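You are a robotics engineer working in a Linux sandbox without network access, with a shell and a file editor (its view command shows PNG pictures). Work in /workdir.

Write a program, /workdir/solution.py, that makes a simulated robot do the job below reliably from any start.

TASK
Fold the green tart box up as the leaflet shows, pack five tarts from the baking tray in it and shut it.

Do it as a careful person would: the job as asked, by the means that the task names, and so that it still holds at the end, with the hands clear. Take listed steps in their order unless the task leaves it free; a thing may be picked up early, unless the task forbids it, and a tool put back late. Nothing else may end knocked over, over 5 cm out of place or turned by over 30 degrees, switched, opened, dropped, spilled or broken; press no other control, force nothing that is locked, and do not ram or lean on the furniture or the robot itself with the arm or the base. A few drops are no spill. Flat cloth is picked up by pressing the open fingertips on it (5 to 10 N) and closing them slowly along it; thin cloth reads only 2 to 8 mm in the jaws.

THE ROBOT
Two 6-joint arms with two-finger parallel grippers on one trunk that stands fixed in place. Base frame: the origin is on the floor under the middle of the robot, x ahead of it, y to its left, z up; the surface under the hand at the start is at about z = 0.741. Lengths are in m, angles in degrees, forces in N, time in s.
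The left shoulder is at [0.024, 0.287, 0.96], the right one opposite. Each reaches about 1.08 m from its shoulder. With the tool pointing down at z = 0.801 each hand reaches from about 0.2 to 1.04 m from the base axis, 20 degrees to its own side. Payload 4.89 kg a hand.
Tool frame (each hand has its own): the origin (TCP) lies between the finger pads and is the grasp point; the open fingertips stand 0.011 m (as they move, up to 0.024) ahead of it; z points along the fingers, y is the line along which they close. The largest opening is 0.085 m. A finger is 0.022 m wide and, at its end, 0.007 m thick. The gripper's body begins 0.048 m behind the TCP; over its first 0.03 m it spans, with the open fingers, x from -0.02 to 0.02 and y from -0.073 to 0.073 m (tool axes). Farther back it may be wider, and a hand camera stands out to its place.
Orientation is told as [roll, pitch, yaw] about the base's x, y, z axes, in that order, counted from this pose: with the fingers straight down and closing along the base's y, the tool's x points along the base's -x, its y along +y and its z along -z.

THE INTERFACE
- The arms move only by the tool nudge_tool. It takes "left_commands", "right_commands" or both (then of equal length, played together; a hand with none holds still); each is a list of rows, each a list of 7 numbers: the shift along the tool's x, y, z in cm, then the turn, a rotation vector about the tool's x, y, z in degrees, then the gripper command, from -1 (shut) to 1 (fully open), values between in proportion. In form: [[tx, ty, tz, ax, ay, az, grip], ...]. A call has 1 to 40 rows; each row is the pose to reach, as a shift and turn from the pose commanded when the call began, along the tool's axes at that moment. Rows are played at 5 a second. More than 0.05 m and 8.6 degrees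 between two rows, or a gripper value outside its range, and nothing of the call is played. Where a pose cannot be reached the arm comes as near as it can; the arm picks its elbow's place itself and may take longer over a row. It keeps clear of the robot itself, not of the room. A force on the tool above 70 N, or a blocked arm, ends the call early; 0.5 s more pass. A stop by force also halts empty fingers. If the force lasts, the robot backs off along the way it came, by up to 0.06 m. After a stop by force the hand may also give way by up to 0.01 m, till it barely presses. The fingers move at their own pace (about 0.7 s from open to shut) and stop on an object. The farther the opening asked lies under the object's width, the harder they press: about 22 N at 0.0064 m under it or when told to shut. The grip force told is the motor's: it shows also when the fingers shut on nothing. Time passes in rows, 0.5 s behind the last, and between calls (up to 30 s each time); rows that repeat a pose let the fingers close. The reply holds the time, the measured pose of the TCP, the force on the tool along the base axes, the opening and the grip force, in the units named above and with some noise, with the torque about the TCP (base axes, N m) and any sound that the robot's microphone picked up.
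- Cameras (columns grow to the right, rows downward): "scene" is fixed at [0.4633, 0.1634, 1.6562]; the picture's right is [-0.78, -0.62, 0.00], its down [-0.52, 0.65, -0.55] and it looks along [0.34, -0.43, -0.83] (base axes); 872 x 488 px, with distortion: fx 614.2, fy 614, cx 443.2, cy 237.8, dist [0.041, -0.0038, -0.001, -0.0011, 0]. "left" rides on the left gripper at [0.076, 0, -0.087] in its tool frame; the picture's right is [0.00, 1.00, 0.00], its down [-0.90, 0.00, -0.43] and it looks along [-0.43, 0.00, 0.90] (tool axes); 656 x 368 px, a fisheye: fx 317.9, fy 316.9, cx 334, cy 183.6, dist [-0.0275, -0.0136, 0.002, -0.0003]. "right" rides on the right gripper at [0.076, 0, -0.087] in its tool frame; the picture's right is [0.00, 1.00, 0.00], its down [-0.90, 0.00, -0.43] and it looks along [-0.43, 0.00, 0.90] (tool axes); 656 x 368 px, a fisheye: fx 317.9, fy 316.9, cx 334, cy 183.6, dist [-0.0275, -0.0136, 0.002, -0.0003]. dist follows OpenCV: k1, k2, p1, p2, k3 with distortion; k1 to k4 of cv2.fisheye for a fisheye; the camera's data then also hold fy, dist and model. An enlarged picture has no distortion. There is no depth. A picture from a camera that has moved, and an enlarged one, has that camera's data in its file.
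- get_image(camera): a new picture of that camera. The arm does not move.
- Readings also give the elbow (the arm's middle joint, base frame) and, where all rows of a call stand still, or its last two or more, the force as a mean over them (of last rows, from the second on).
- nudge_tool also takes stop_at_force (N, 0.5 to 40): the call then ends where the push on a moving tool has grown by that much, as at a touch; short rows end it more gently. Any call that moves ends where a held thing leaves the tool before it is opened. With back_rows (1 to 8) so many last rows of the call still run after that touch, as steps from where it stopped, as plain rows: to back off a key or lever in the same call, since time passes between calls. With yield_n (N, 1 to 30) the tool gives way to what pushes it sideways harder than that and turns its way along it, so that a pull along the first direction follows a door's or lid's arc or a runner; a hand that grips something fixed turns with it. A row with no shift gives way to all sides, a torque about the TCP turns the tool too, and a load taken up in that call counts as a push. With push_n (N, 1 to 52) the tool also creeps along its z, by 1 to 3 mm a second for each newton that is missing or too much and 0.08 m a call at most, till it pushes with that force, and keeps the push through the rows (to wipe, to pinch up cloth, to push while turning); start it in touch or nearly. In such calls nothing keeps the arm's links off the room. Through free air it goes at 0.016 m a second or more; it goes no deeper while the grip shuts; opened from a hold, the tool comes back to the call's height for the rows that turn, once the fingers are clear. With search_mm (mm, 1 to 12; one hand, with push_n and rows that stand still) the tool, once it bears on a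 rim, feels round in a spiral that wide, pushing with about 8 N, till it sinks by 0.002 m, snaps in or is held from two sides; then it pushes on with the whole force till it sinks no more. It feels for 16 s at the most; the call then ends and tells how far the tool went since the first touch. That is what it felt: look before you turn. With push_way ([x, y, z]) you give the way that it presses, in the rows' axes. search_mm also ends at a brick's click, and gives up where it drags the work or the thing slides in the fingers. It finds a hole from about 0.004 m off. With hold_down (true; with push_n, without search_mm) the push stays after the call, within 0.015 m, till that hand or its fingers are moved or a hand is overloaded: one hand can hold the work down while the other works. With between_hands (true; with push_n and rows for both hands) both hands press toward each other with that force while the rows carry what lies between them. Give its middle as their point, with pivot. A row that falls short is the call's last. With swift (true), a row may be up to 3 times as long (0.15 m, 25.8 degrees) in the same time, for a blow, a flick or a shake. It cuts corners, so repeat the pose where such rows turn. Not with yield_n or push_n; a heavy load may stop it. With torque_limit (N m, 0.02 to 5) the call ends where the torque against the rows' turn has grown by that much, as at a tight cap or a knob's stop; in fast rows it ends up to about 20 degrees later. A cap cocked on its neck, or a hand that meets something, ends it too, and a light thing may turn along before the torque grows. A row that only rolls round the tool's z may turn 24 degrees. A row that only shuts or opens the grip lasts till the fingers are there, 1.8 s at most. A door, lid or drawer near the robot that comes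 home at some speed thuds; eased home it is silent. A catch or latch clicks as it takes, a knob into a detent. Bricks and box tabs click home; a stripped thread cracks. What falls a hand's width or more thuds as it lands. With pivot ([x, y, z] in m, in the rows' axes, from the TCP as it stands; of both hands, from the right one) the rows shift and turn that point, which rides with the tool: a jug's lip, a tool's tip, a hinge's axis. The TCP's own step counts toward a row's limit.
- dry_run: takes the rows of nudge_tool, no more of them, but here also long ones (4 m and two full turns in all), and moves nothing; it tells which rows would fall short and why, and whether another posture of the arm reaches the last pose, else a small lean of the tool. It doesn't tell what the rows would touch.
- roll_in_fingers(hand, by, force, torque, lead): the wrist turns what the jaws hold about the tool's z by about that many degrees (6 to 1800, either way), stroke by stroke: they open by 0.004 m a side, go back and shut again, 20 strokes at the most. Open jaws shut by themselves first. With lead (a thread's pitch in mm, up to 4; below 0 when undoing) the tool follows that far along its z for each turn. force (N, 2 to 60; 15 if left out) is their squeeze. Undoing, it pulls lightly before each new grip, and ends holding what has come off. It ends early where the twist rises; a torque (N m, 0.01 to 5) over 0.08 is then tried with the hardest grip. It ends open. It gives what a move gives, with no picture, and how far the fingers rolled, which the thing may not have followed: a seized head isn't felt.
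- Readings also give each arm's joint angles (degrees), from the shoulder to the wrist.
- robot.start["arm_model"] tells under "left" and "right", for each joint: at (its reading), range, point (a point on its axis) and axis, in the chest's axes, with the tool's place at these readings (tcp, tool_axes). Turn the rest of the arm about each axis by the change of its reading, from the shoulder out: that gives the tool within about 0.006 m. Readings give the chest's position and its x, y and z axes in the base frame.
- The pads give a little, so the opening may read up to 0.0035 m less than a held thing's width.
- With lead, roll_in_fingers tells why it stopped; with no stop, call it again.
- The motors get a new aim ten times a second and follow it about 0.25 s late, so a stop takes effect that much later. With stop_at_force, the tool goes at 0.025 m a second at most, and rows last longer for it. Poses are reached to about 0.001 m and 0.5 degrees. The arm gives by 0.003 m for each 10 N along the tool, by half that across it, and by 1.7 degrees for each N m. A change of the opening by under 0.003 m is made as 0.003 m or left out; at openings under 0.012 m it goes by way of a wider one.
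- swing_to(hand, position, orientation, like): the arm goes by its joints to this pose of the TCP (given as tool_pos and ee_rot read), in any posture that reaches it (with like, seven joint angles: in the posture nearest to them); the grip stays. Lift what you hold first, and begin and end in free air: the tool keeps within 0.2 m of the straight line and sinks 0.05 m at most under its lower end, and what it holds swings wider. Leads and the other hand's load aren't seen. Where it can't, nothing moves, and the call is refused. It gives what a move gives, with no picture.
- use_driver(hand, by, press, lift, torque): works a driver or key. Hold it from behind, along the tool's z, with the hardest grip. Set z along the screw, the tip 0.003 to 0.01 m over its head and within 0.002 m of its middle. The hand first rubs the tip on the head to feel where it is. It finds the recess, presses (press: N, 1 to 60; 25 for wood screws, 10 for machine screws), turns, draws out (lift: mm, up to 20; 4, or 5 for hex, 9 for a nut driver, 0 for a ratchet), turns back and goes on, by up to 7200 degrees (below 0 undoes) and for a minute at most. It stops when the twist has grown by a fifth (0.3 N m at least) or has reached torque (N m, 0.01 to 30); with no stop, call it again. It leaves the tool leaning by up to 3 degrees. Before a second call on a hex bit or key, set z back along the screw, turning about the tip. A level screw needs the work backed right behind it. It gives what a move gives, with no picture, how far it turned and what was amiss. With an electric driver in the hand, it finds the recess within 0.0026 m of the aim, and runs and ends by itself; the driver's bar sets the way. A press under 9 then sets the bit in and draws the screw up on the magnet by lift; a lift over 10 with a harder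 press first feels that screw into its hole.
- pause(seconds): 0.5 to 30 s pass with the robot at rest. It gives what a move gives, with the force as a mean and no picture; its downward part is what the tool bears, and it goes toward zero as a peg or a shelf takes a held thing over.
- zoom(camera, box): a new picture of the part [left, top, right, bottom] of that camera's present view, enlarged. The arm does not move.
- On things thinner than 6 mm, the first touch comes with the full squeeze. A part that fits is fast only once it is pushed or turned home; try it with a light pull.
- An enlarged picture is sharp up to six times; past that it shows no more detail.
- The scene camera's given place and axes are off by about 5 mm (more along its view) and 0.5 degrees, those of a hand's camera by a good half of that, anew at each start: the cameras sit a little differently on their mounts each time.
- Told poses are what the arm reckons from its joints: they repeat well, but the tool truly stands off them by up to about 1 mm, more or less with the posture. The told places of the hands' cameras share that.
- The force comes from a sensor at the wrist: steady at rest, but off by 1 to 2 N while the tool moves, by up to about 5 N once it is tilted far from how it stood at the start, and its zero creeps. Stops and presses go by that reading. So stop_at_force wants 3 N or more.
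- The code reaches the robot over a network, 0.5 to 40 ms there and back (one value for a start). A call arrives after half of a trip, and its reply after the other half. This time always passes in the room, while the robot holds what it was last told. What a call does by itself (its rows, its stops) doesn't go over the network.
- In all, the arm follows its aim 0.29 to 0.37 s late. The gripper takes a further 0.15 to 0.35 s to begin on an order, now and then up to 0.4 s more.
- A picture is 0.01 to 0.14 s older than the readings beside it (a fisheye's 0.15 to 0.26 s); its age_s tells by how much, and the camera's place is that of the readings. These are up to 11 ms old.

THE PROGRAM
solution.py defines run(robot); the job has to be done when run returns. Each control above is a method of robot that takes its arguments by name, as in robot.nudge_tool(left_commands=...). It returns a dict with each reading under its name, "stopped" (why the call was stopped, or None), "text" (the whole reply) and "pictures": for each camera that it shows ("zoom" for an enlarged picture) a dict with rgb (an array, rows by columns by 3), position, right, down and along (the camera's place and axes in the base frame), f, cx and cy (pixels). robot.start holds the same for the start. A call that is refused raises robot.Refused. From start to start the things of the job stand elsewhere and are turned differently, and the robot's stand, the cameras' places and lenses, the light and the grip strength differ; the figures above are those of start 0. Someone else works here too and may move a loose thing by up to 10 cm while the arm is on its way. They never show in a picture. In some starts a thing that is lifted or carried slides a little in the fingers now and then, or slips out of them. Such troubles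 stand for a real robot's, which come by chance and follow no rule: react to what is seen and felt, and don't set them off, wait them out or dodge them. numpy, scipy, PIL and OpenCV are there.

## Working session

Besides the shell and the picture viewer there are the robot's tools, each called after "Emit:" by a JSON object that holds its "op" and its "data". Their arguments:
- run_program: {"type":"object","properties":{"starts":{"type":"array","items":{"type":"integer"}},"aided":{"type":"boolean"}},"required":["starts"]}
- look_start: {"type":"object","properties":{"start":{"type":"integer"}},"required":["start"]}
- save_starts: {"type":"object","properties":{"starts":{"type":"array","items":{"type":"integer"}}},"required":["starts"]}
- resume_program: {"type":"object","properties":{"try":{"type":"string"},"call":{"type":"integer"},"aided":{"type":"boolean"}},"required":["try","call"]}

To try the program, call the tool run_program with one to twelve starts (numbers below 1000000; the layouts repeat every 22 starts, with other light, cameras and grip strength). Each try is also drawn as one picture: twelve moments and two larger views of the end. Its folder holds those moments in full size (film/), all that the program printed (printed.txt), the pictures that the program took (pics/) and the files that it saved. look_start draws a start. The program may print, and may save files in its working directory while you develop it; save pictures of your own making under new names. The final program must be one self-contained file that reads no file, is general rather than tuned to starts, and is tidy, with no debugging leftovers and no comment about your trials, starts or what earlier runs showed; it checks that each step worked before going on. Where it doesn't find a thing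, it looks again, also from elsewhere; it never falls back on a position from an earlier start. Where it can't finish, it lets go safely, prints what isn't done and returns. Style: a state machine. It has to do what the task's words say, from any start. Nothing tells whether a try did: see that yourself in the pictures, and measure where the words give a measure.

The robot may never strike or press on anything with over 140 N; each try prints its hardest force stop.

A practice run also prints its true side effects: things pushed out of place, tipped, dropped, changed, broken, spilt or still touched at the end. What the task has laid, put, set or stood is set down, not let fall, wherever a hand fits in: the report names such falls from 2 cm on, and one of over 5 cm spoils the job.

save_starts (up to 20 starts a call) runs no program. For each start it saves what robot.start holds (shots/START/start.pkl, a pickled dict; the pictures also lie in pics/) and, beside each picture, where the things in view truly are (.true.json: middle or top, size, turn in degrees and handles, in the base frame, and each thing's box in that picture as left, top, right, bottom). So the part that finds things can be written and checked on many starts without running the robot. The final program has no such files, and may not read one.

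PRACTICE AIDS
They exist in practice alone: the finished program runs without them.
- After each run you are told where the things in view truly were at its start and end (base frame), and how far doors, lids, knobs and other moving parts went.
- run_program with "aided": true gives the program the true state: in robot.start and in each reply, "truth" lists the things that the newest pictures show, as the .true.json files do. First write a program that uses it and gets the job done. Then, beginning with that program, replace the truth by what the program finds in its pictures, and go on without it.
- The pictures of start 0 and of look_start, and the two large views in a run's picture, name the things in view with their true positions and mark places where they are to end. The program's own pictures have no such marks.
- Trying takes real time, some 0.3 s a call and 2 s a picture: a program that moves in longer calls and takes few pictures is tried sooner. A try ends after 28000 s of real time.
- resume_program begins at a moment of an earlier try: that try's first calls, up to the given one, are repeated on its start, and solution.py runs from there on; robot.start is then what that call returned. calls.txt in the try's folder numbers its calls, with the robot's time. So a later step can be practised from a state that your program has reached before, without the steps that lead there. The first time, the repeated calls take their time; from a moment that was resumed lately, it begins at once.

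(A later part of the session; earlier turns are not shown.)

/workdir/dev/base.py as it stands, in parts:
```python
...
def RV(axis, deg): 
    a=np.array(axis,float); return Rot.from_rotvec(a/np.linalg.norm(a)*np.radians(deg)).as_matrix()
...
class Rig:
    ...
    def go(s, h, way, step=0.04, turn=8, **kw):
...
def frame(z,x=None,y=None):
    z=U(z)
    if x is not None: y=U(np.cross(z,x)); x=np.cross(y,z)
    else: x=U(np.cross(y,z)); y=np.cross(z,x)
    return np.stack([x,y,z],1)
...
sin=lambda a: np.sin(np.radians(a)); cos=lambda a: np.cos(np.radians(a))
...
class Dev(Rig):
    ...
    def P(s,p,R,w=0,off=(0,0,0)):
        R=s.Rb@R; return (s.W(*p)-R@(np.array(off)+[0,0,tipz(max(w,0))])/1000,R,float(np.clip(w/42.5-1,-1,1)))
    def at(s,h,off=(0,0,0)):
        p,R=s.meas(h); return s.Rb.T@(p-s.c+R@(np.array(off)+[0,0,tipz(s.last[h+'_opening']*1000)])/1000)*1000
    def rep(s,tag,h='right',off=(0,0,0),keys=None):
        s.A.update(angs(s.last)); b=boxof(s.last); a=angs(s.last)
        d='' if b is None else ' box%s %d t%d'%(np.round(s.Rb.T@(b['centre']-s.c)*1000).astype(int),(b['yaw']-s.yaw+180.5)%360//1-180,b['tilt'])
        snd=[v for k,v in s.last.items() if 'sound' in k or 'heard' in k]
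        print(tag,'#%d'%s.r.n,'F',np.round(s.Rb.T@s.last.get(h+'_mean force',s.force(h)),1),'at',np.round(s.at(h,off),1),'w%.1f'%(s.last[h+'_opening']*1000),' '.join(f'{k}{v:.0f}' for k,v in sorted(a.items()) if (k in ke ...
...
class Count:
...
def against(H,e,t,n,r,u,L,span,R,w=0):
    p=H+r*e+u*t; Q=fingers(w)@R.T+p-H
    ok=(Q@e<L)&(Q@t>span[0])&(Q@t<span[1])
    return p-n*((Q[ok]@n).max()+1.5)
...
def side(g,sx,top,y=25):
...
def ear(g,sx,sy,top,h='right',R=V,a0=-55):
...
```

View /tmp/m.png

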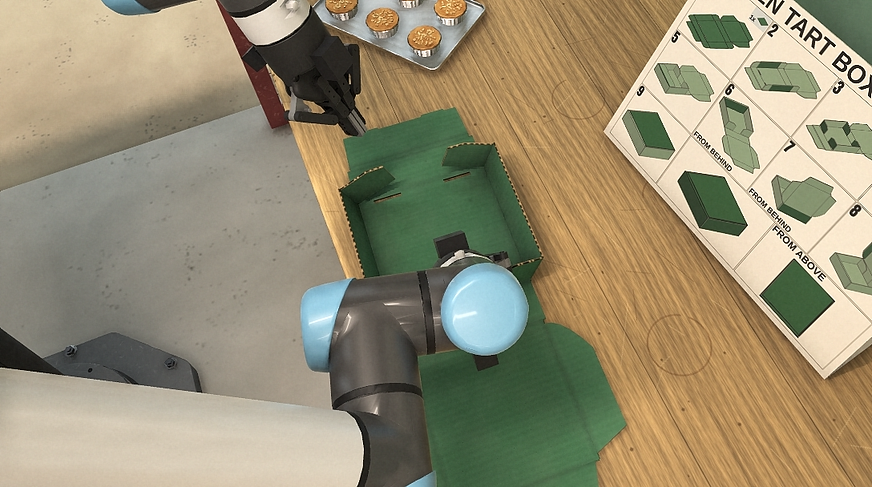

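Emit:
{"op": "resume_program", "data": {"try": "013_start8", "call": 61, "aided": true}}

```text
start 8: the program ran to its end; ended at 189 s after 12 calls; force stops 0; side effects: tart box is still touched; picture: runs/014_start8/film.png
truly, at the start (base frame, m): green tart box middle [0.799, -0.149, 0.742], turned 170.0 degrees; tart middle [0.803, 0.127, 0.756], turned 40.0 degrees; green tart box inside top [0.799, -0.151, 0.744], turned 170.0 degrees; tart middle [0.811, 0.23, 0.756], turned -170.0 degrees; tart middle [0.755, 0.184, 0.756], turned 140.0 degrees; tart middle [0.859, 0.173, 0.756], turned 90.0 degrees; tart middle [0.707, 0.242, 0.756], turned -120.0 degrees; green tart box right back ear middle [0.669, -0.246, 0.742], turned to 0.0 degrees (shut 90.0, open 0.0); green tart box right side middle [0.688, -0.131, 0.742], turned to 0.0 degrees (shut 90.0, open 0.0); green tart box right lid wing middle [0.66, -0.362, 0.742], turned to 0.0 degrees (shut 90.0, open 0.0); green tart box right front ear middle [0.708, -0.015, 0.742], turned to -0.0 degrees (shut 90.0, open 0.0); baking tray middle [0.783, 0.207, 0.746], turned 40.0 degrees; green tart box back wall middle [0.78, -0.265, 0.742], turned to -0.0 degrees (shut 90.0, open 0.0); green tart box lid middle [0.761, -0.375, 0.742], turned to 0.0 degrees (shut 90.0, open 0.0); green tart box front wall middle [0.819, -0.034, 0.742], turned to -0.0 degrees (shut 90.0, open 0.0)
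truly, at the end (base frame, m): green tart box middle [0.726, -0.195, 0.742], turned 179.0 degrees; tart middle [0.803, 0.127, 0.756], turned 40.0 degrees; green tart box inside top [0.726, -0.197, 0.744], turned 179.0 degrees; tart middle [0.811, 0.23, 0.756], turned -170.0 degrees; tart middle [0.755, 0.184, 0.756], turned 140.0 degrees; tart middle [0.859, 0.173, 0.756], turned 90.0 degrees; tart middle [0.707, 0.242, 0.756], turned -120.0 degrees; green tart box back wall middle [0.725, -0.313, 0.743], turned to 0.0 degrees (shut 90.0, open 0.0); green tart box right back ear middle [0.657, -0.287, 0.776], turned to 81.6 degrees (shut 90.0, open 0.0); green tart box inner wall middle [0.728, -0.021, 0.743], turned to -0.3 degrees (shut 90.0, open 0.0); green tart box left back ear middle [0.793, -0.288, 0.776], turned to 82.9 degrees (shut 90.0, open 0.0); green tart box wall top middle [0.727, -0.049, 0.743], turned to -0.3 degrees (shut 90.0, open 0.0); green tart box right side middle [0.631, -0.195, 0.767], turned to 71.2 degrees (shut 90.0, open 0.0); green tart box left side middle [0.821, -0.196, 0.767], turned to 71.4 degrees (shut 90.0, open 0.0); green tart box front wall middle [0.727, -0.078, 0.743], turned to 0.4 degrees (shut 90.0, open 0.0); green tart box left front ear middle [0.794, -0.104, 0.776], turned to 82.4 degrees (shut 90.0, open 0.0)
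truly, parts that move: green tart box right back ear turns from 90 (shut) to 0 (open) degrees: 0 at the start, -53.3 to 164.7 on the way, 81.6 at the end; green tart box right side turns from 90 (shut) to 0 (open) degrees: 0 at the start, 0 to 154.2 on the way, 71.2 at the end; green tart box right lid wing turns from 90 (shut) to 0 (open) degrees: 0 at the start, 0 to 0 on the way, 0 at the end; green tart box right front ear turns from 90 (shut) to 0 (open) degrees: -0 at the start, -53.3 to 154.1 on the way, 81.2 at the end; green tart box back wall turns from 90 (shut) to 0 (open) degrees: -0 at the start, -0 to 0.1 on the way, 0 at the end; green tart box lid turns from 90 (shut) to 0 (open) degrees: 0 at the start, 0 to 0 on the way, -0 at the end; green tart box front wall turns from 90 (shut) to 0 (open) degrees: -0 at the start, -0 to 11.6 on the way, 0.4 at the end; green tart box left side turns from 90 (shut) to 0 (open) degrees: 0 at the start, 0 to 150.9 on the way, 71.4 at the end
[[ 1.  0.  0.]
 [ 0. -1.  0.]
 [ 0.  0. -1.]]
table #63 F [ 0.  -0.6  0.2] at [  -0.3 -205.7   -1.4] w0.0 FW0 IW-0 LF82 LS71 RS71 WT-0 box[0 0 0] 0 t0
in #64 F [-0.3 -5.4  2.2] at [  -0.3 -198.6   -1.4] w0.0 FW0 IW-0 LF82 LS71 RS71 WT-0 box[0 0 0] 0 t0
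up4 #65 F [-1.6 -5.  -0.3] at [  -0.1 -197.9    5.2] w0.0 FW2 IW1 LF82 LS71 RS71 WT1 box[0 0 0] 0 t0
up8 #66 F [-0.4 -6.7  0.3] at [  -0.3 -196.8   11.6] w0.0 FW4 IW3 LF82 LS71 RS71 WT4 box[0 0 0] 0 t0
up14 #67 F [ 0.6 -5.9  0.3] at [  -0.4 -194.3   23.1] w0.0 FW7 IW6 LF82 LS71 RS71 WT6 box[0 0 0] 0 t0
up20 #68 F [-1.1 -4.3  0.2] at [  -0.4 -190.8   33.8] w0.0 FW12 IW8 LF82 LS71 RS71 WT8 box[0 0 0] 0 t0
up26 #69 F [ 0.  -0.4 -0.4] at [  -0.6 -185.    44.5] w0.0 FW0 IW-0 LF82 LS71 RS71 WT-0 box[0 0 0] 0 t0
up32 #70 F [-0.5 -0.3 -0.2] at [  -0.3 -180.1   54.1] w0.0 FW0 IW-0 LF82 LS71 RS71 WT-0 box[0 0 0] 0 t0
up38 #71 F [-0.3 -0.5 -0.2] at [  -0.3 -173.5   63.3] w0.0 FW0 IW-0 LF82 LS71 RS71 WT-0 box[0 0 0] 0 t0
up44 #72 F [-0.3 -0.5  0.1] at [  -0.2 -165.9   71.4] w0.0 FW0 IW-0 LF82 LS71 RS71 WT-0 box[0 0 0] 0 t0
rel #73 F [-0.4 -0.   0. ] at [  -0.4 -211.1   39.9] w0.0 FW0 IW-0 LF82 LS71 RS71 WT-0 box[0 0 0] 0 t0
```

```bash
cd /workdir
cat > dev/e.py <<'EOF'
def run(robot):
    g=Dev(Count(robot,61),0.7418); h='left'
    K=['FW','WT','IW','LS','RS','LF','RF']
    w=40; R=frame([0,sin(6),-cos(6)],x=[1,0,0]); off=(0,w/2,0)   # tool y = -Y box
    T=lambda u,z: g.P((0,-91.5-u,z),R,w,off)
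    g.go(h,[T(118,110)]*3+[T(114,10),T(114,4)])
    g.go(h,[T(114,-4)]*2,step=0.001,stop_at_force=3); z0=g.at(h,off)[2]; g.rep('table',h,off,K)
    g.go(h,[T(112,z0-0.3),T(105.5,z0-0.5)],step=0.002); g.rep('in',h,off,K)
    for a in (4,8,14,20,26,32,38,44,52,60,70,80,90):
        r=104.5-0.07*min(a,40)
        g.go(h,[T(r*cos(a),z0+r*sin(a)-a*0.06)],step=0.004); g.rep('up%d'%a,h,off,K)
    g.go(h,[T(50,100),T(90,90),T(100,90)],step=0.01); g.rep('rel',h,off,K)
EOF
cat dev/base.py dev/e.py > solution.py
```

```text
(no output)
```

Emit:
{"op": "resume_program", "data": {"try": "013_start8", "call": 61, "aided": true}}

```text
start 8: the program ran to its end; ended at 196 s after 17 calls; force stops 0; side effects: tart box is still touched; picture: runs/015_start8/film.png
truly, at the start (base frame, m): green tart box middle [0.799, -0.149, 0.742], turned 170.0 degrees; tart middle [0.803, 0.127, 0.756], turned 40.0 degrees; green tart box inside top [0.799, -0.151, 0.744], turned 170.0 degrees; tart middle [0.811, 0.23, 0.756], turned -170.0 degrees; tart middle [0.755, 0.184, 0.756], turned 140.0 degrees; tart middle [0.859, 0.173, 0.756], turned 90.0 degrees; tart middle [0.707, 0.242, 0.756], turned -120.0 degrees; green tart box right back ear middle [0.669, -0.246, 0.742], turned to 0.0 degrees (shut 90.0, open 0.0); green tart box right side middle [0.688, -0.131, 0.742], turned to 0.0 degrees (shut 90.0, open 0.0); green tart box right lid wing middle [0.66, -0.362, 0.742], turned to 0.0 degrees (shut 90.0, open 0.0); green tart box right front ear middle [0.708, -0.015, 0.742], turned to -0.0 degrees (shut 90.0, open 0.0); baking tray middle [0.783, 0.207, 0.746], turned 40.0 degrees; green tart box back wall middle [0.78, -0.265, 0.742], turned to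 -0.0 degrees (shut 90.0, open 0.0); green tart box lid middle [0.761, -0.375, 0.742], turned to 0.0 degrees (shut 90.0, open 0.0); green tart box front wall middle [0.819, -0.034, 0.742], turned to -0.0 degrees (shut 90.0, open 0.0)
truly, at the end (base frame, m): green tart box middle [0.726, -0.195, 0.742], turned 179.0 degrees; tart middle [0.803, 0.127, 0.756], turned 40.0 degrees; green tart box inside top [0.726, -0.197, 0.744], turned 179.0 degrees; tart middle [0.811, 0.23, 0.756], turned -170.0 degrees; tart middle [0.755, 0.184, 0.756], turned 140.0 degrees; tart middle [0.859, 0.173, 0.756], turned 90.0 degrees; tart middle [0.707, 0.242, 0.756], turned -120.0 degrees; green tart box back wall middle [0.725, -0.312, 0.743], turned to 0.0 degrees (shut 90.0, open 0.0); green tart box right back ear middle [0.657, -0.287, 0.776], turned to 81.6 degrees (shut 90.0, open 0.0); green tart box left back ear middle [0.793, -0.288, 0.776], turned to 82.9 degrees (shut 90.0, open 0.0); green tart box right side middle [0.631, -0.194, 0.767], turned to 71.2 degrees (shut 90.0, open 0.0); green tart box left side middle [0.821, -0.196, 0.767], turned to 71.4 degrees (shut 90.0, open 0.0); green tart box inner wall middle [0.728, -0.021, 0.743], turned to -0.2 degrees (shut 90.0, open 0.0); green tart box wall top middle [0.728, -0.049, 0.743], turned to -0.4 degrees (shut 90.0, open 0.0); green tart box front wall middle [0.727, -0.078, 0.743], turned to 0.3 degrees (shut 90.0, open 0.0); green tart box left front ear middle [0.794, -0.104, 0.776], turned to 82.4 degrees (shut 90.0, open 0.0)
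truly, parts that move: green tart box right back ear turns from 90 (shut) to 0 (open) degrees: 0 at the start, 0 to 81.7 on the way, 81.6 at the end; green tart box right side turns from 90 (shut) to 0 (open) degrees: 0 at the start, 0 to 71.2 on the way, 71.2 at the end; green tart box right lid wing turns from 90 (shut) to 0 (open) degrees: 0 at the start, 0 to 0 on the way, 0 at the end; green tart box right front ear turns from 90 (shut) to 0 (open) degrees: -0 at the start, -0 to 81.2 on the way, 81.2 at the end; green tart box back wall turns from 90 (shut) to 0 (open) degrees: -0 at the start, -0 to -0 on the way, 0 at the end; green tart box lid turns from 90 (shut) to 0 (open) degrees: 0 at the start, 0 to 0 on the way, 0 at the end; green tart box front wall turns from 90 (shut) to 0 (open) degrees: -0 at the start, -0 to 11.2 on the way, 0.3 at the end; green tart box left back ear turns from 90 (shut) to 0 (open) degrees: 82.9 at the start, 82.9 to 82.9 on the way, 82.9 at the end
table #63 F [ 0.   0.  -0.1] at [  -0.3 -205.2   -0.5] w40.5 FW0 IW-0 LF82 LS71 RS71 WT-0 box[0 0 0] 0 t0
in #64 F [ 0.6 -1.4  1.8] at [  -0.3 -197.4   -0.6] w40.7 FW0 IW-0 LF82 RF81 RS71 WT-0 box[0 0 0] 0 t0
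up4 #65 F [ 0.5 -2.7 -0.6] at [  -0.  -196.6    6.6] w40.7 FW3 IW1 LF82 RF81 RS71 WT1 box[0 0 0] 0 t0
up8 #66 F [ 0.5 -3.  -0.4] at [  -0.2 -195.8   13. ] w41.2 FW5 IW2 LF82 RF81 RS71 WT3 box[0 0 0] 0 t0
up14 #67 F [-0.9 -3.4 -0.6] at [  -0.3 -193.7   22.7] w41.2 FW8 IW4 LF82 RF81 RS71 WT5 box[0 0 0] 0 t0
up20 #68 F [-0.4 -3.7 -0.4] at [  -0.4 -189.9   33.5] w41.2 FW11 IW7 LF82 RF81 RS71 WT8 box[0 0 0] 0 t0
up26 #69 F [-0.1  0.2 -0.4] at [  -0.1 -184.    43. ] w40.5 FW0 IW-0 LF82 RF81 RS71 WT-0 box[0 0 0] 0 t0
up32 #70 F [ 0.  -0.3  0.2] at [  -0.2 -178.5   52. ] w40.5 FW0 IW-0 LF82 RF81 RS71 WT-0 box[0 0 0] 0 t0
up38 #71 F [-0.1 -0.  -0.1] at [  -0.3 -172.    60.2] w40.5 FW0 IW-0 LF82 RF81 RS71 WT-0 box[0 0 0] 0 t0
up44 #72 F [-0.3 -0.1 -0.3] at [  -0.4 -164.3   67.6] w40.5 FW0 IW-0 LF82 RF81 RS71 WT-0 box[0 0 0] 0 t0
up52 #73 F [ 0.  -0.4  0. ] at [  -0.7 -154.3   76.3] w40.5 FW0 IW-0 LF82 RF81 RS71 WT-0 box[0 0 0] 0 t0
up60 #74 F [-0.2 -0.3  0.1] at [  -0.8 -143.    83.8] w40.5 FW0 LF82 LS71 RF81 RS71 WT-0 box[0 0 0] 0 t0
up70 #75 F [-0.2 -0.2 -0.2] at [  -1.  -127.    90.9] w40.5 FW0 LF82 LS71 RF81 RS71 WT-0 box[0 0 0] 0 t0
up80 #76 F [ 0.1 -0.2  0.3] at [  -0.9 -109.9   95.1] w40.5 FW0 LF82 LS71 RF81 RS71 WT-0 box[0 0 0] 0 t0
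up90 #77 F [ 0.1 -0.3 -0.1] at [ -0.9 -92.3  95.9] w40.5 FW0 LF82 LS71 RF81 RS71 WT-0 box[0 0 0] 0 t0
rel #78 F [ 0.1 -0.1  0.1] at [  -0.6 -191.9   89.6] w40.5 FW0 IW-0 LF82 LS71 RS71 WT-0 box[0 0 0] 0 t0
```

```bash
cd /workdir; cat > dev/e.py <<'EOF'
def run(robot):
    g=Dev(Count(robot,61),0.7418); h='left'
    K=['FW','WT','IW']
    w=40; R=frame([0,sin(6),-cos(6)],x=[1,0,0]); off=(-10,w/2,0)   # tool y = -Y box
    T=lambda u,z,roll=-10: g.P((0,-91.5-u,z),RV([0,1,0],roll)@R,w,off)
    g.go(h,[T(118,110)]*3+[T(114,10),T(114,4)])
    g.go(h,[T(114,-4)]*2,step=0.001,stop_at_force=3); z0=g.at(h,off)[2]; g.rep('table',h,off,K)
    g.go(h,[T(112,z0-0.3),T(104,z0-0.5)],step=0.002); g.rep('in',h,off,K)
    for a,roll in ((4,-10),(8,0),(12,20),(20,25),(26,25),(32,25),(38,25),(44,25),(52,25),(60,25),(70,25),(80,25),(90,25)):
        r=104-0.06*min(a,40)
        g.go(h,[T(r*cos(a),z0+r*sin(a),roll)],step=0.004,turn=4); g.rep('up%d'%a,h,off,K)
    g.go(h,[T(50,100,25),T(90,90,25),T(100,90,25)],step=0.01); g.rep('rel',h,off)
EOF
cat dev/base.py dev/e.py > solution.py
```

```text
(no output)
```

Emit:
{"op": "resume_program", "data": {"try": "013_start8", "call": 61, "aided": true}}

```text
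start 8: the program ran to its end; ended at 197 s after 17 calls; force stops 0; side effects: tart box is still touched; picture: runs/016_start8/film.png
truly, at the start (base frame, m): green tart box middle [0.799, -0.149, 0.742], turned 170.0 degrees; tart middle [0.803, 0.127, 0.756], turned 40.0 degrees; green tart box inside top [0.799, -0.151, 0.744], turned 170.0 degrees; tart middle [0.811, 0.23, 0.756], turned -170.0 degrees; tart middle [0.755, 0.184, 0.756], turned 140.0 degrees; tart middle [0.859, 0.173, 0.756], turned 90.0 degrees; tart middle [0.707, 0.242, 0.756], turned -120.0 degrees; green tart box right back ear middle [0.669, -0.246, 0.742], turned to 0.0 degrees (shut 90.0, open 0.0); green tart box right side middle [0.688, -0.131, 0.742], turned to 0.0 degrees (shut 90.0, open 0.0); green tart box right lid wing middle [0.66, -0.362, 0.742], turned to 0.0 degrees (shut 90.0, open 0.0); green tart box right front ear middle [0.708, -0.015, 0.742], turned to -0.0 degrees (shut 90.0, open 0.0); baking tray middle [0.783, 0.207, 0.746], turned 40.0 degrees; green tart box back wall middle [0.78, -0.265, 0.742], turned to -0.0 degrees (shut 90.0, open 0.0); green tart box lid middle [0.761, -0.375, 0.742], turned to 0.0 degrees (shut 90.0, open 0.0); green tart box front wall middle [0.819, -0.034, 0.742], turned to -0.0 degrees (shut 90.0, open 0.0)
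truly, at the end (base frame, m): green tart box middle [0.726, -0.195, 0.742], turned 179.0 degrees; tart middle [0.803, 0.127, 0.756], turned 40.0 degrees; green tart box inside top [0.726, -0.197, 0.744], turned 179.0 degrees; tart middle [0.811, 0.23, 0.756], turned -170.0 degrees; tart middle [0.755, 0.184, 0.756], turned 140.0 degrees; tart middle [0.859, 0.173, 0.756], turned 90.0 degrees; tart middle [0.707, 0.242, 0.756], turned -120.0 degrees; green tart box back wall middle [0.725, -0.312, 0.742], turned to 0.0 degrees (shut 90.0, open 0.0); green tart box right back ear middle [0.657, -0.287, 0.776], turned to 81.6 degrees (shut 90.0, open 0.0); green tart box left back ear middle [0.793, -0.288, 0.776], turned to 82.9 degrees (shut 90.0, open 0.0); green tart box inner wall middle [0.728, -0.021, 0.744], turned to 1.1 degrees (shut 90.0, open 0.0); green tart box right side middle [0.631, -0.194, 0.767], turned to 71.2 degrees (shut 90.0, open 0.0); green tart box wall top middle [0.728, -0.049, 0.743], turned to 1.0 degrees (shut 90.0, open 0.0); green tart box left side middle [0.821, -0.196, 0.767], turned to 71.4 degrees (shut 90.0, open 0.0); green tart box right front ear middle [0.66, -0.102, 0.776], turned to 81.2 degrees (shut 90.0, open 0.0); green tart box front wall middle [0.727, -0.078, 0.743], turned to 0.3 degrees (shut 90.0, open 0.0)
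truly, parts that move: green tart box right back ear turns from 90 (shut) to 0 (open) degrees: 0 at the start, 0 to 81.7 on the way, 81.6 at the end; green tart box right side turns from 90 (shut) to 0 (open) degrees: 0 at the start, 0 to 71.2 on the way, 71.2 at the end; green tart box right lid wing turns from 90 (shut) to 0 (open) degrees: 0 at the start, 0 to 0 on the way, 0 at the end; green tart box right front ear turns from 90 (shut) to 0 (open) degrees: -0 at the start, -0 to 81.2 on the way, 81.2 at the end; green tart box back wall turns from 90 (shut) to 0 (open) degrees: -0 at the start, -0 to -0 on the way, 0 at the end; green tart box lid turns from 90 (shut) to 0 (open) degrees: 0 at the start, 0 to 0 on the way, 0 at the end; green tart box front wall turns from 90 (shut) to 0 (open) degrees: -0 at the start, -0 to 2.4 on the way, 0.3 at the end; green tart box left back ear turns from 90 (shut) to 0 (open) degrees: 82.9 at the start, 82.9 to 82.9 on the way, 82.9 at the end
table #63 F [0.1 0.  0. ] at [   0.2 -205.    -0.6] w40.7 FW0 IW-0 WT-0 box[0 0 0] 0 t0
in #64 F [ 0.5 -2.9  1.5] at [  -0.5 -197.2   -0.4] w41.2 FW0 IW-0 WT-0 box[0 0 0] 0 t0
up4 #65 F [ 0.9 -3.7  0.1] at [  -0.7 -196.5    6.6] w41.2 FW2 IW1 WT2 box[0 0 0] 0 t0
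up8 #66 F [-0.3 -0.   0.1] at [  -0.2 -194.4   13.4] w40.5 FW0 IW1 WT1 box[0 0 0] 0 t0
up12 #67 F [-0.1  0.3 -0.2] at [  -0.3 -193.    21.3] w40.7 FW0 IW1 WT1 box[0 0 0] 0 t0
up20 #68 F [-0.2 -0.  -0.6] at [  -0.5 -188.9   34.7] w40.5 FW0 IW1 WT1 box[0 0 0] 0 t0
up26 #69 F [-0.5 -0.  -0.4] at [  -0.  -183.7   44.3] w40.5 FW0 IW1 WT1 box[0 0 0] 0 t0
up32 #70 F [-0.2 -0.1 -0.5] at [  -0.2 -178.3   53.2] w40.5 FW0 IW1 WT1 box[0 0 0] 0 t0
up38 #71 F [-0.6 -0.1 -1. ] at [  -0.6 -172.    61.9] w40.5 FW0 IW1 WT1 box[0 0 0] 0 t0
up44 #72 F [-0.1 -0.1 -0.6] at [  -0.2 -165.    70. ] w40.5 FW0 IW1 WT1 box[0 0 0] 0 t0
up52 #73 F [-0.5 -0.3 -0.3] at [  -0.3 -154.6   79.9] w40.5 FW0 IW1 WT1 box[0 0 0] 0 t0
up60 #74 F [-0.4 -0.  -0.5] at [  -0.5 -142.7   87.3] w40.5 FW0 IW1 WT1 box[0 0 0] 0 t0
up70 #75 F [-0.6 -0.2 -0.1] at [   0.1 -126.9   94.6] w40.5 FW0 WT1 box[0 0 0] 0 t0
up80 #76 F [-0.3 -0.1 -0.6] at [  -0.5 -109.8   98.9] w40.5 FW0 WT1 box[0 0 0] 0 t0
up90 #77 F [-0.6 -0.3 -0.2] at [ -0.6 -91.8 100.7] w40.5 FW0 WT1 box[0 0 0] 0 t0
rel #78 F [-0.6 -0.  -0.4] at [  -0.2 -191.9   89.9] w40.5 IW1 LB83 LS71 RB82 RF81 RS71 WT1 box[0 0 0] 0 t0
```

```bash
cd /workdir && cat dev/base.py && cat runs/013_start8/solution.py | sed -n '/^def run/,$p' && ls runs
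```

```text
import numpy as np, time, pickle, os
from scipy.spatial.transform import Rotation as Rot
import cv2
R0 = np.diag([-1., 1., -1.])
def rot_from(rpy): return Rot.from_euler('xyz', rpy, degrees=True).as_matrix() @ R0
def rpy_of(R): return Rot.from_matrix(R @ R0.T).as_euler('xyz', degrees=True)
def RV(axis, deg): 
    a=np.array(axis,float); return Rot.from_rotvec(a/np.linalg.norm(a)*np.radians(deg)).as_matrix()
np.set_printoptions(precision=4, suppress=True, linewidth=200)
class Rig:
    def __init__(s, robot):
        s.r = robot; s.last = robot.start; s.cmd = {}; s.grip = {}
        for h in ('left', 'right'):
            s.sync(h); s.grip[h] = float(np.clip(s.last[h+'_opening']/0.0425-1,-1,1))
    def meas(s, h): return np.array(s.last[h+'_tool_pos']), rot_from(s.last[h+'_ee_rot'])
    def sync(s, h): s.cmd[h] = s.meas(h)
    def force(s,h): return np.array(s.last[h+'_ft_force'])
    def go(s, h, way, step=0.04, turn=8, **kw):
        p, R = s.cmd[h]; g = s.grip[h]; seq = []
        for w in way:
            q, Q = np.array(w[0], float), w[1]
            g1 = g if len(w) < 3 else w[2]
            rv = Rot.from_matrix(R.T @ Q).as_rotvec()
            n = max(1, int(np.ceil(max(np.linalg.norm(q-p)/step, np.degrees(np.linalg.norm(rv))/turn))))
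            for i in range(1, n+1): seq.append((p+(q-p)*i/n, R @ Rot.from_rotvec(rv*i/n).as_matrix(), g+(g1-g)*i/n))
            p, R, g = q, Q, g1
        for k in range(0, len(seq), 40):
            p0, Q0 = s.cmd[h]; part = seq[k:k+40]
            rows = [[*map(float, Q0.T @ (p-p0)*100), *map(float, Rot.from_matrix(Q0.T @ R).as_rotvec(degrees=True)), float(g)] for p, R, g in part]
            s.last = s.r.nudge_tool(**{h+'_commands': rows}, **kw)
            s.cmd[h] = part[-1][:2]; s.grip[h] = part[-1][2]
            if s.last['stopped'] or 'push_n' in kw:
                s.sync(h); 
                if s.last['stopped']:
                    if 'as was asked' not in s.last['stopped'] and 'held thing' not in s.last['stopped']: print('STOP', h, s.last['stopped'])
                    return s.last['stopped']
def U(v): v=np.array(v,float); return v/np.linalg.norm(v)
def frame(z,x=None,y=None):
    z=U(z)
    if x is not None: y=U(np.cross(z,x)); x=np.cross(y,z)
    else: x=U(np.cross(y,z)); y=np.cross(z,x)
    return np.stack([x,y,z],1)
AB={'right side':'RS','left side':'LS','right front ear':'RF','left front ear':'LF','right back ear':'RB','left back ear':'LB','front wall':'FW','wall top':'WT','inner wall':'IW','back wall':'BW','lid':'LID','right lid wing':'RW','left lid wing':'LW','lid flap':'FL'}
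def angs(r): return {AB[t['name'][15:]]:t['now'] for t in r.get('truth',[]) if 'now' in t}
def boxof(r):
    for t in r.get('truth',[]):
        if t['name']=='green tart box': return t
def show(tag,g,r=None):
    r=r or g.last; b=boxof(r)
    print(tag,'t=%.0f'%g.last['clock'],' '.join(f'{k}{v:.0f}' for k,v in angs(r).items() if abs(v)>=0.5), b and (b['centre'],b['yaw'],b['tilt']),'FL',g.last['left_ft_force'],'FR',g.last['right_ft_force'], g.last.get('sound',''))
def project(pic,P):
    d=np.asarray(P,float)-pic['position']
    x,y,z=d@pic['right'],d@pic['down'],d@pic['along']
    k=pic.get('dist'); 
    if pic.get('model')=='fisheye':
        r=np.hypot(x,y)+1e-12; t=np.arctan2(r,z); t2=t*t
        s=t*(1+t2*(k[0]+t2*(k[1]+t2*(k[2]+t2*k[3]))))/r; u,v=x*s,y*s
    else:
        z=np.maximum(z,1e-4);u,v=x/z,y/z
        if k is not None:
            r2=u*u+v*v; s=1+r2*(k[0]+r2*(k[1]+r2*k[4]))
            u,v=u*s+2*k[2]*u*v+k[3]*(r2+2*u*u), v*s+k[2]*(r2+2*v*v)+2*k[3]*u*v
    return np.stack([pic['f']*u+pic['cx'],pic.get('fy',pic['f'])*v+pic['cy']],-1)

def campose(g,cam):
    pic=dict(g.pics[cam])
    if cam!='scene':
        p,R=g.meas(cam); pic.update(position=p+R@[0.076,0,-0.087],right=R[:,1],down=R@[-0.9026,0,-0.4305],along=R@[-0.4305,0,0.9026])
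    return pic
def zoomat(g,cam,P,half):
    if not hasattr(g,'pics'): g.pics=dict(g.r.start['pictures'])
    if cam not in g.pics: g.pics[cam]=g.r.get_image(camera=cam)['pictures'][cam]
    pic=campose(g,cam); u,v=project(pic,P); H,Wd=pic['rgb'].shape[:2]
    u=int(np.clip(u,half,Wd-half)); v=int(np.clip(v,half,H-half))
    return g.r.zoom(camera=cam,box=[u-half,v-half,u+half,v+half])
sin=lambda a: np.sin(np.radians(a)); cos=lambda a: np.cos(np.radians(a))
PIV={'RS':(86.5,0),'LS':(-86.5,0),'FW':(0,-91.5),'BW':(0,91.5)}
def tipz(w): return -33.0+np.sqrt(57.15**2-(w/2-5.2)**2)   # finger tip z (mm) at opening w (mm)
class Dev(Rig):
    def __init__(s,robot,zt=None):
        Rig.__init__(s,robot); s.A={}; s.zt=zt; s.pics=dict(robot.start.get('pictures',{})); s.upd()
    def upd(s,r=None):
        r=r or s.last; b=boxof(r); s.A.update(angs(r))
        if b is None: print('no box'); return
        if s.zt is None: s.zt=b['centre'][2]-0.002
        P=[(0,0)];Q=[b['centre'][:2]]
        for t in r['truth']:
            k=AB.get(t['name'][15:])
            if k in PIV: P.append(PIV[k]);Q.append(t['pivot'][:2])
        P=np.array(P)/1000;Q=np.array(Q); yaw=b['yaw']
        if len(P)>3:
            a=(P-P.mean(0))@[1,1j];q=(Q-Q.mean(0))@[1,1j]; yaw=np.degrees(np.angle((q*a.conj()).sum()))
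        s.yaw=yaw%360; s.Rb=RV([0,0,1],yaw); s.c=np.r_[Q.mean(0)-s.Rb[:2,:2]@P.mean(0),s.zt]
    def W(s,*p): return s.c+s.Rb@np.array(p,float)/1000
    def P(s,p,R,w=0,off=(0,0,0)):
        R=s.Rb@R; return (s.W(*p)-R@(np.array(off)+[0,0,tipz(max(w,0))])/1000,R,float(np.clip(w/42.5-1,-1,1)))
    def at(s,h,off=(0,0,0)):
        p,R=s.meas(h); return s.Rb.T@(p-s.c+R@(np.array(off)+[0,0,tipz(s.last[h+'_opening']*1000)])/1000)*1000
    def rep(s,tag,h='right',off=(0,0,0),keys=None):
        s.A.update(angs(s.last)); b=boxof(s.last); a=angs(s.last)
        d='' if b is None else ' box%s %d t%d'%(np.round(s.Rb.T@(b['centre']-s.c)*1000).astype(int),(b['yaw']-s.yaw+180.5)%360//1-180,b['tilt'])
        snd=[v for k,v in s.last.items() if 'sound' in k or 'heard' in k]
        print(tag,'#%d'%s.r.n,'F',np.round(s.Rb.T@s.last.get(h+'_mean force',s.force(h)),1),'at',np.round(s.at(h,off),1),'w%.1f'%(s.last[h+'_opening']*1000),' '.join(f'{k}{v:.0f}' for k,v in sorted(a.items()) if (k in keys if keys else abs(v)>=1))+d,*snd)
    def hold(s,h,p,R,w=0,F=30,high=120):
        s.go(h,[s.P((p[0],p[1],high),R,w)]*2+[s.P((p[0],p[1],18),R,w)])
        s.go(h,[s.P((p[0],p[1],0),R,w)],stop_at_force=5,step=0.003)
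        s.go(h,[s.cmd[h]]*4,push_n=F,push_way=list(map(float,s.cmd[h][1].T@[0,0,-1])),hold_down=True)
    def up(s,h,dz=0.12):
        p,R=s.cmd[h]
        for k in range(3):
            if not s.go(h,[(s.cmd[h][0]+[0,0,0.012],R),(p+[0,0,dz],R)],step=0.025): break
        s.sync(h)
class Count:
    def __init__(s,r,n=0): s._r=r; s.n=n; s.start=r.start; s.Refused=r.Refused
    def __getattr__(s,k):
        f=getattr(s._r,k)
        def call(**kw):
            s.n+=1; return f(**kw)
        return call
def drag(g,xy,yaw):
    R=frame([0,0,-1],x=[1,0,0])
    g.go('right',[g.P((0,40,100),R,85),g.P((0,40,15),R,85)])
    g.go('right',[g.P((0,40,0),R,85)],stop_at_force=5,step=0.003)
    z=g.at('right')[2]
    g.c[:2]=xy; g.Rb=RV([0,0,1],yaw); g.yaw=yaw
    g.go('right',[g.cmd['right']]*6+[g.P((0,40,z),R,85)],push_n=10,step=0.01,turn=3); g.rep('drag')
    g.up('right'); g.upd()

def fingers(w):
    P=[]
    for x,y,z0,z1 in ((11,6.5,0,37.5),(8.5,12.3,6.5,37.5),(14,14,37.5,60)):
        for z in np.arange(z0,z1,1.5):
            for a in np.linspace(-1,1,7):
                for s in (-1,1): P+= [(a*x,s*(y+w/2),-z),(s*x,a*(y+w/2),-z)]
    return np.array(P)
def against(H,e,t,n,r,u,L,span,R,w=0):
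    p=H+r*e+u*t; Q=fingers(w)@R.T+p-H
    ok=(Q@e<L)&(Q@t>span[0])&(Q@t<span[1])
    return p-n*((Q[ok]@n).max()+1.5)
V=frame([0,0,-1],x=[0,1,0]); VX=frame([0,0,-1],x=[1,0,0])
def side(g,sx,top,y=25):
    off=(0,-5*sx,0); R=V
    def T(x,z): return g.P((sx*x,y,z),R,0,off)
    g.go('right',[T(150,100)]*2+[T(144,8),T(144,4)])
    g.go('right',[T(144,-3),T(144,-3)],step=0.001,stop_at_force=3); z0=g.at('right',off)[2]; g.rep('table',off=off)
    g.go('right',[T(142,z0-0.7),T(133,z0-1)],step=0.002)
    path=[T(86.5+46.5*cos(a),z0+50*sin(a)) for a in range(4,33,4)]
    g.go('right',path,step=0.003); g.rep('up32',off=off)
    g.go('right',[T(138,22),T(150,15)],step=0.005); g.rep('down',off=off); g.upd()
    off=(-11*sx,0,0); R=VX
    g.go('right',[T(143,10),T(143,0.5)])
    E=lambda a,c,h: T(86.5+(51-c)*cos(a)+1.5*sin(a),max(0.5,1.5+(51-c)*sin(a)-1.5*cos(a)-h))
    g.go('right',[E(a,np.interp(a,[20,70],[4.5,1.5]),7) for a in range(9,50,4)],step=0.003); g.rep('up49',off=off)
    g.go('right',[E(a,np.interp(a,[20,70],[4.5,1.5]),7) for a in range(53,91,4)],step=0.004); g.rep('up90',off=off)
    C=lambda a: T(86.5+42*cos(a)+1.5*sin(a),1.5+42*sin(a)-1.5*cos(a))
    path=[C(a) for a in range(95,top+1,5)]
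    g.go('right',path+path[-1:]*2); g.rep('over',off=off)
    g.go('right',[C(a) for a in range(top,89,-10)]+[T(112,45),T(112,100)]); g.rep('rel',off=off)
def ear(g,sx,sy,top,h='right',R=V,a0=-55):
    s=g.A[('RS','LS')[sx<0]]
    up=np.array([sx*cos(s),0,sin(s)]); inw=np.array([-sx*sin(s),0,cos(s)]); out=np.array([0,sy,0]); H=np.array([sx*86.5,sy*88.2,1.5])
    def T(a,dz=0): return g.P(against(H,cos(a)*out+sin(a)*inw,up,-sin(a)*out+cos(a)*inw,40,24,59,(3,49),R)+[0,0,dz],R)
    g.go(h,[T(a0,80),T(a0)])
    g.go(h,[T(a) for a in range(a0,91,9)]); g.rep('ear90',h)
    g.go(h,[T(a) for a in np.linspace(95,top,12)]+[T(top)]*2); g.rep('ear',h)
    g.go(h,[T(a) for a in np.linspace(top,70,8)]+[T(70,80)]); g.rep('rel',h)
def run(robot):
    g=Dev(Count(robot),0.7418)
    drag(g,(0.71,-0.21),183)
    RL=frame([0,sin(40),-cos(40)],x=[0,-1,0])
    g.go('right',[g.P((100,120,150),V)])
    g.hold('left',(-30,-10),RL,50); g.upd()
    side(g,1,165)
    g.go('right',[g.P((100,120,150),V),g.P((-100,120,150),V)]); g.up('left',0.04)
    g.hold('left',(30,-10),RL,50,high=40); g.upd()
    side(g,-1,165)
    g.up('left',0.04); g.hold('left',(0,-60),RL,50,F=20,high=40); g.upd()
    ear(g,-1,1,165); ear(g,1,1,165)
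    g.up('left'); 
    RE=frame([-0.3,0.3,-1],x=[1,-1,0]); g.go('left',[g.P((0,-170,150),RE)])
    RH=frame([0,-sin(35),-cos(35)],x=[0,1,0])
    g.hold('right',(0,45),RH,0,F=20); g.upd()
    ear(g,-1,-1,165,'left',RE); ear(g,1,-1,165,'left',RE)
    zoomat(g,'scene',g.W(0,0,0),130)
002_start0
003_start5
004_start11
005_start11
006_start11
007_start11
008_start11
009_start11
010_start11
011_start8
012_start8
013_start8
014_start8
015_start8
016_start8
```

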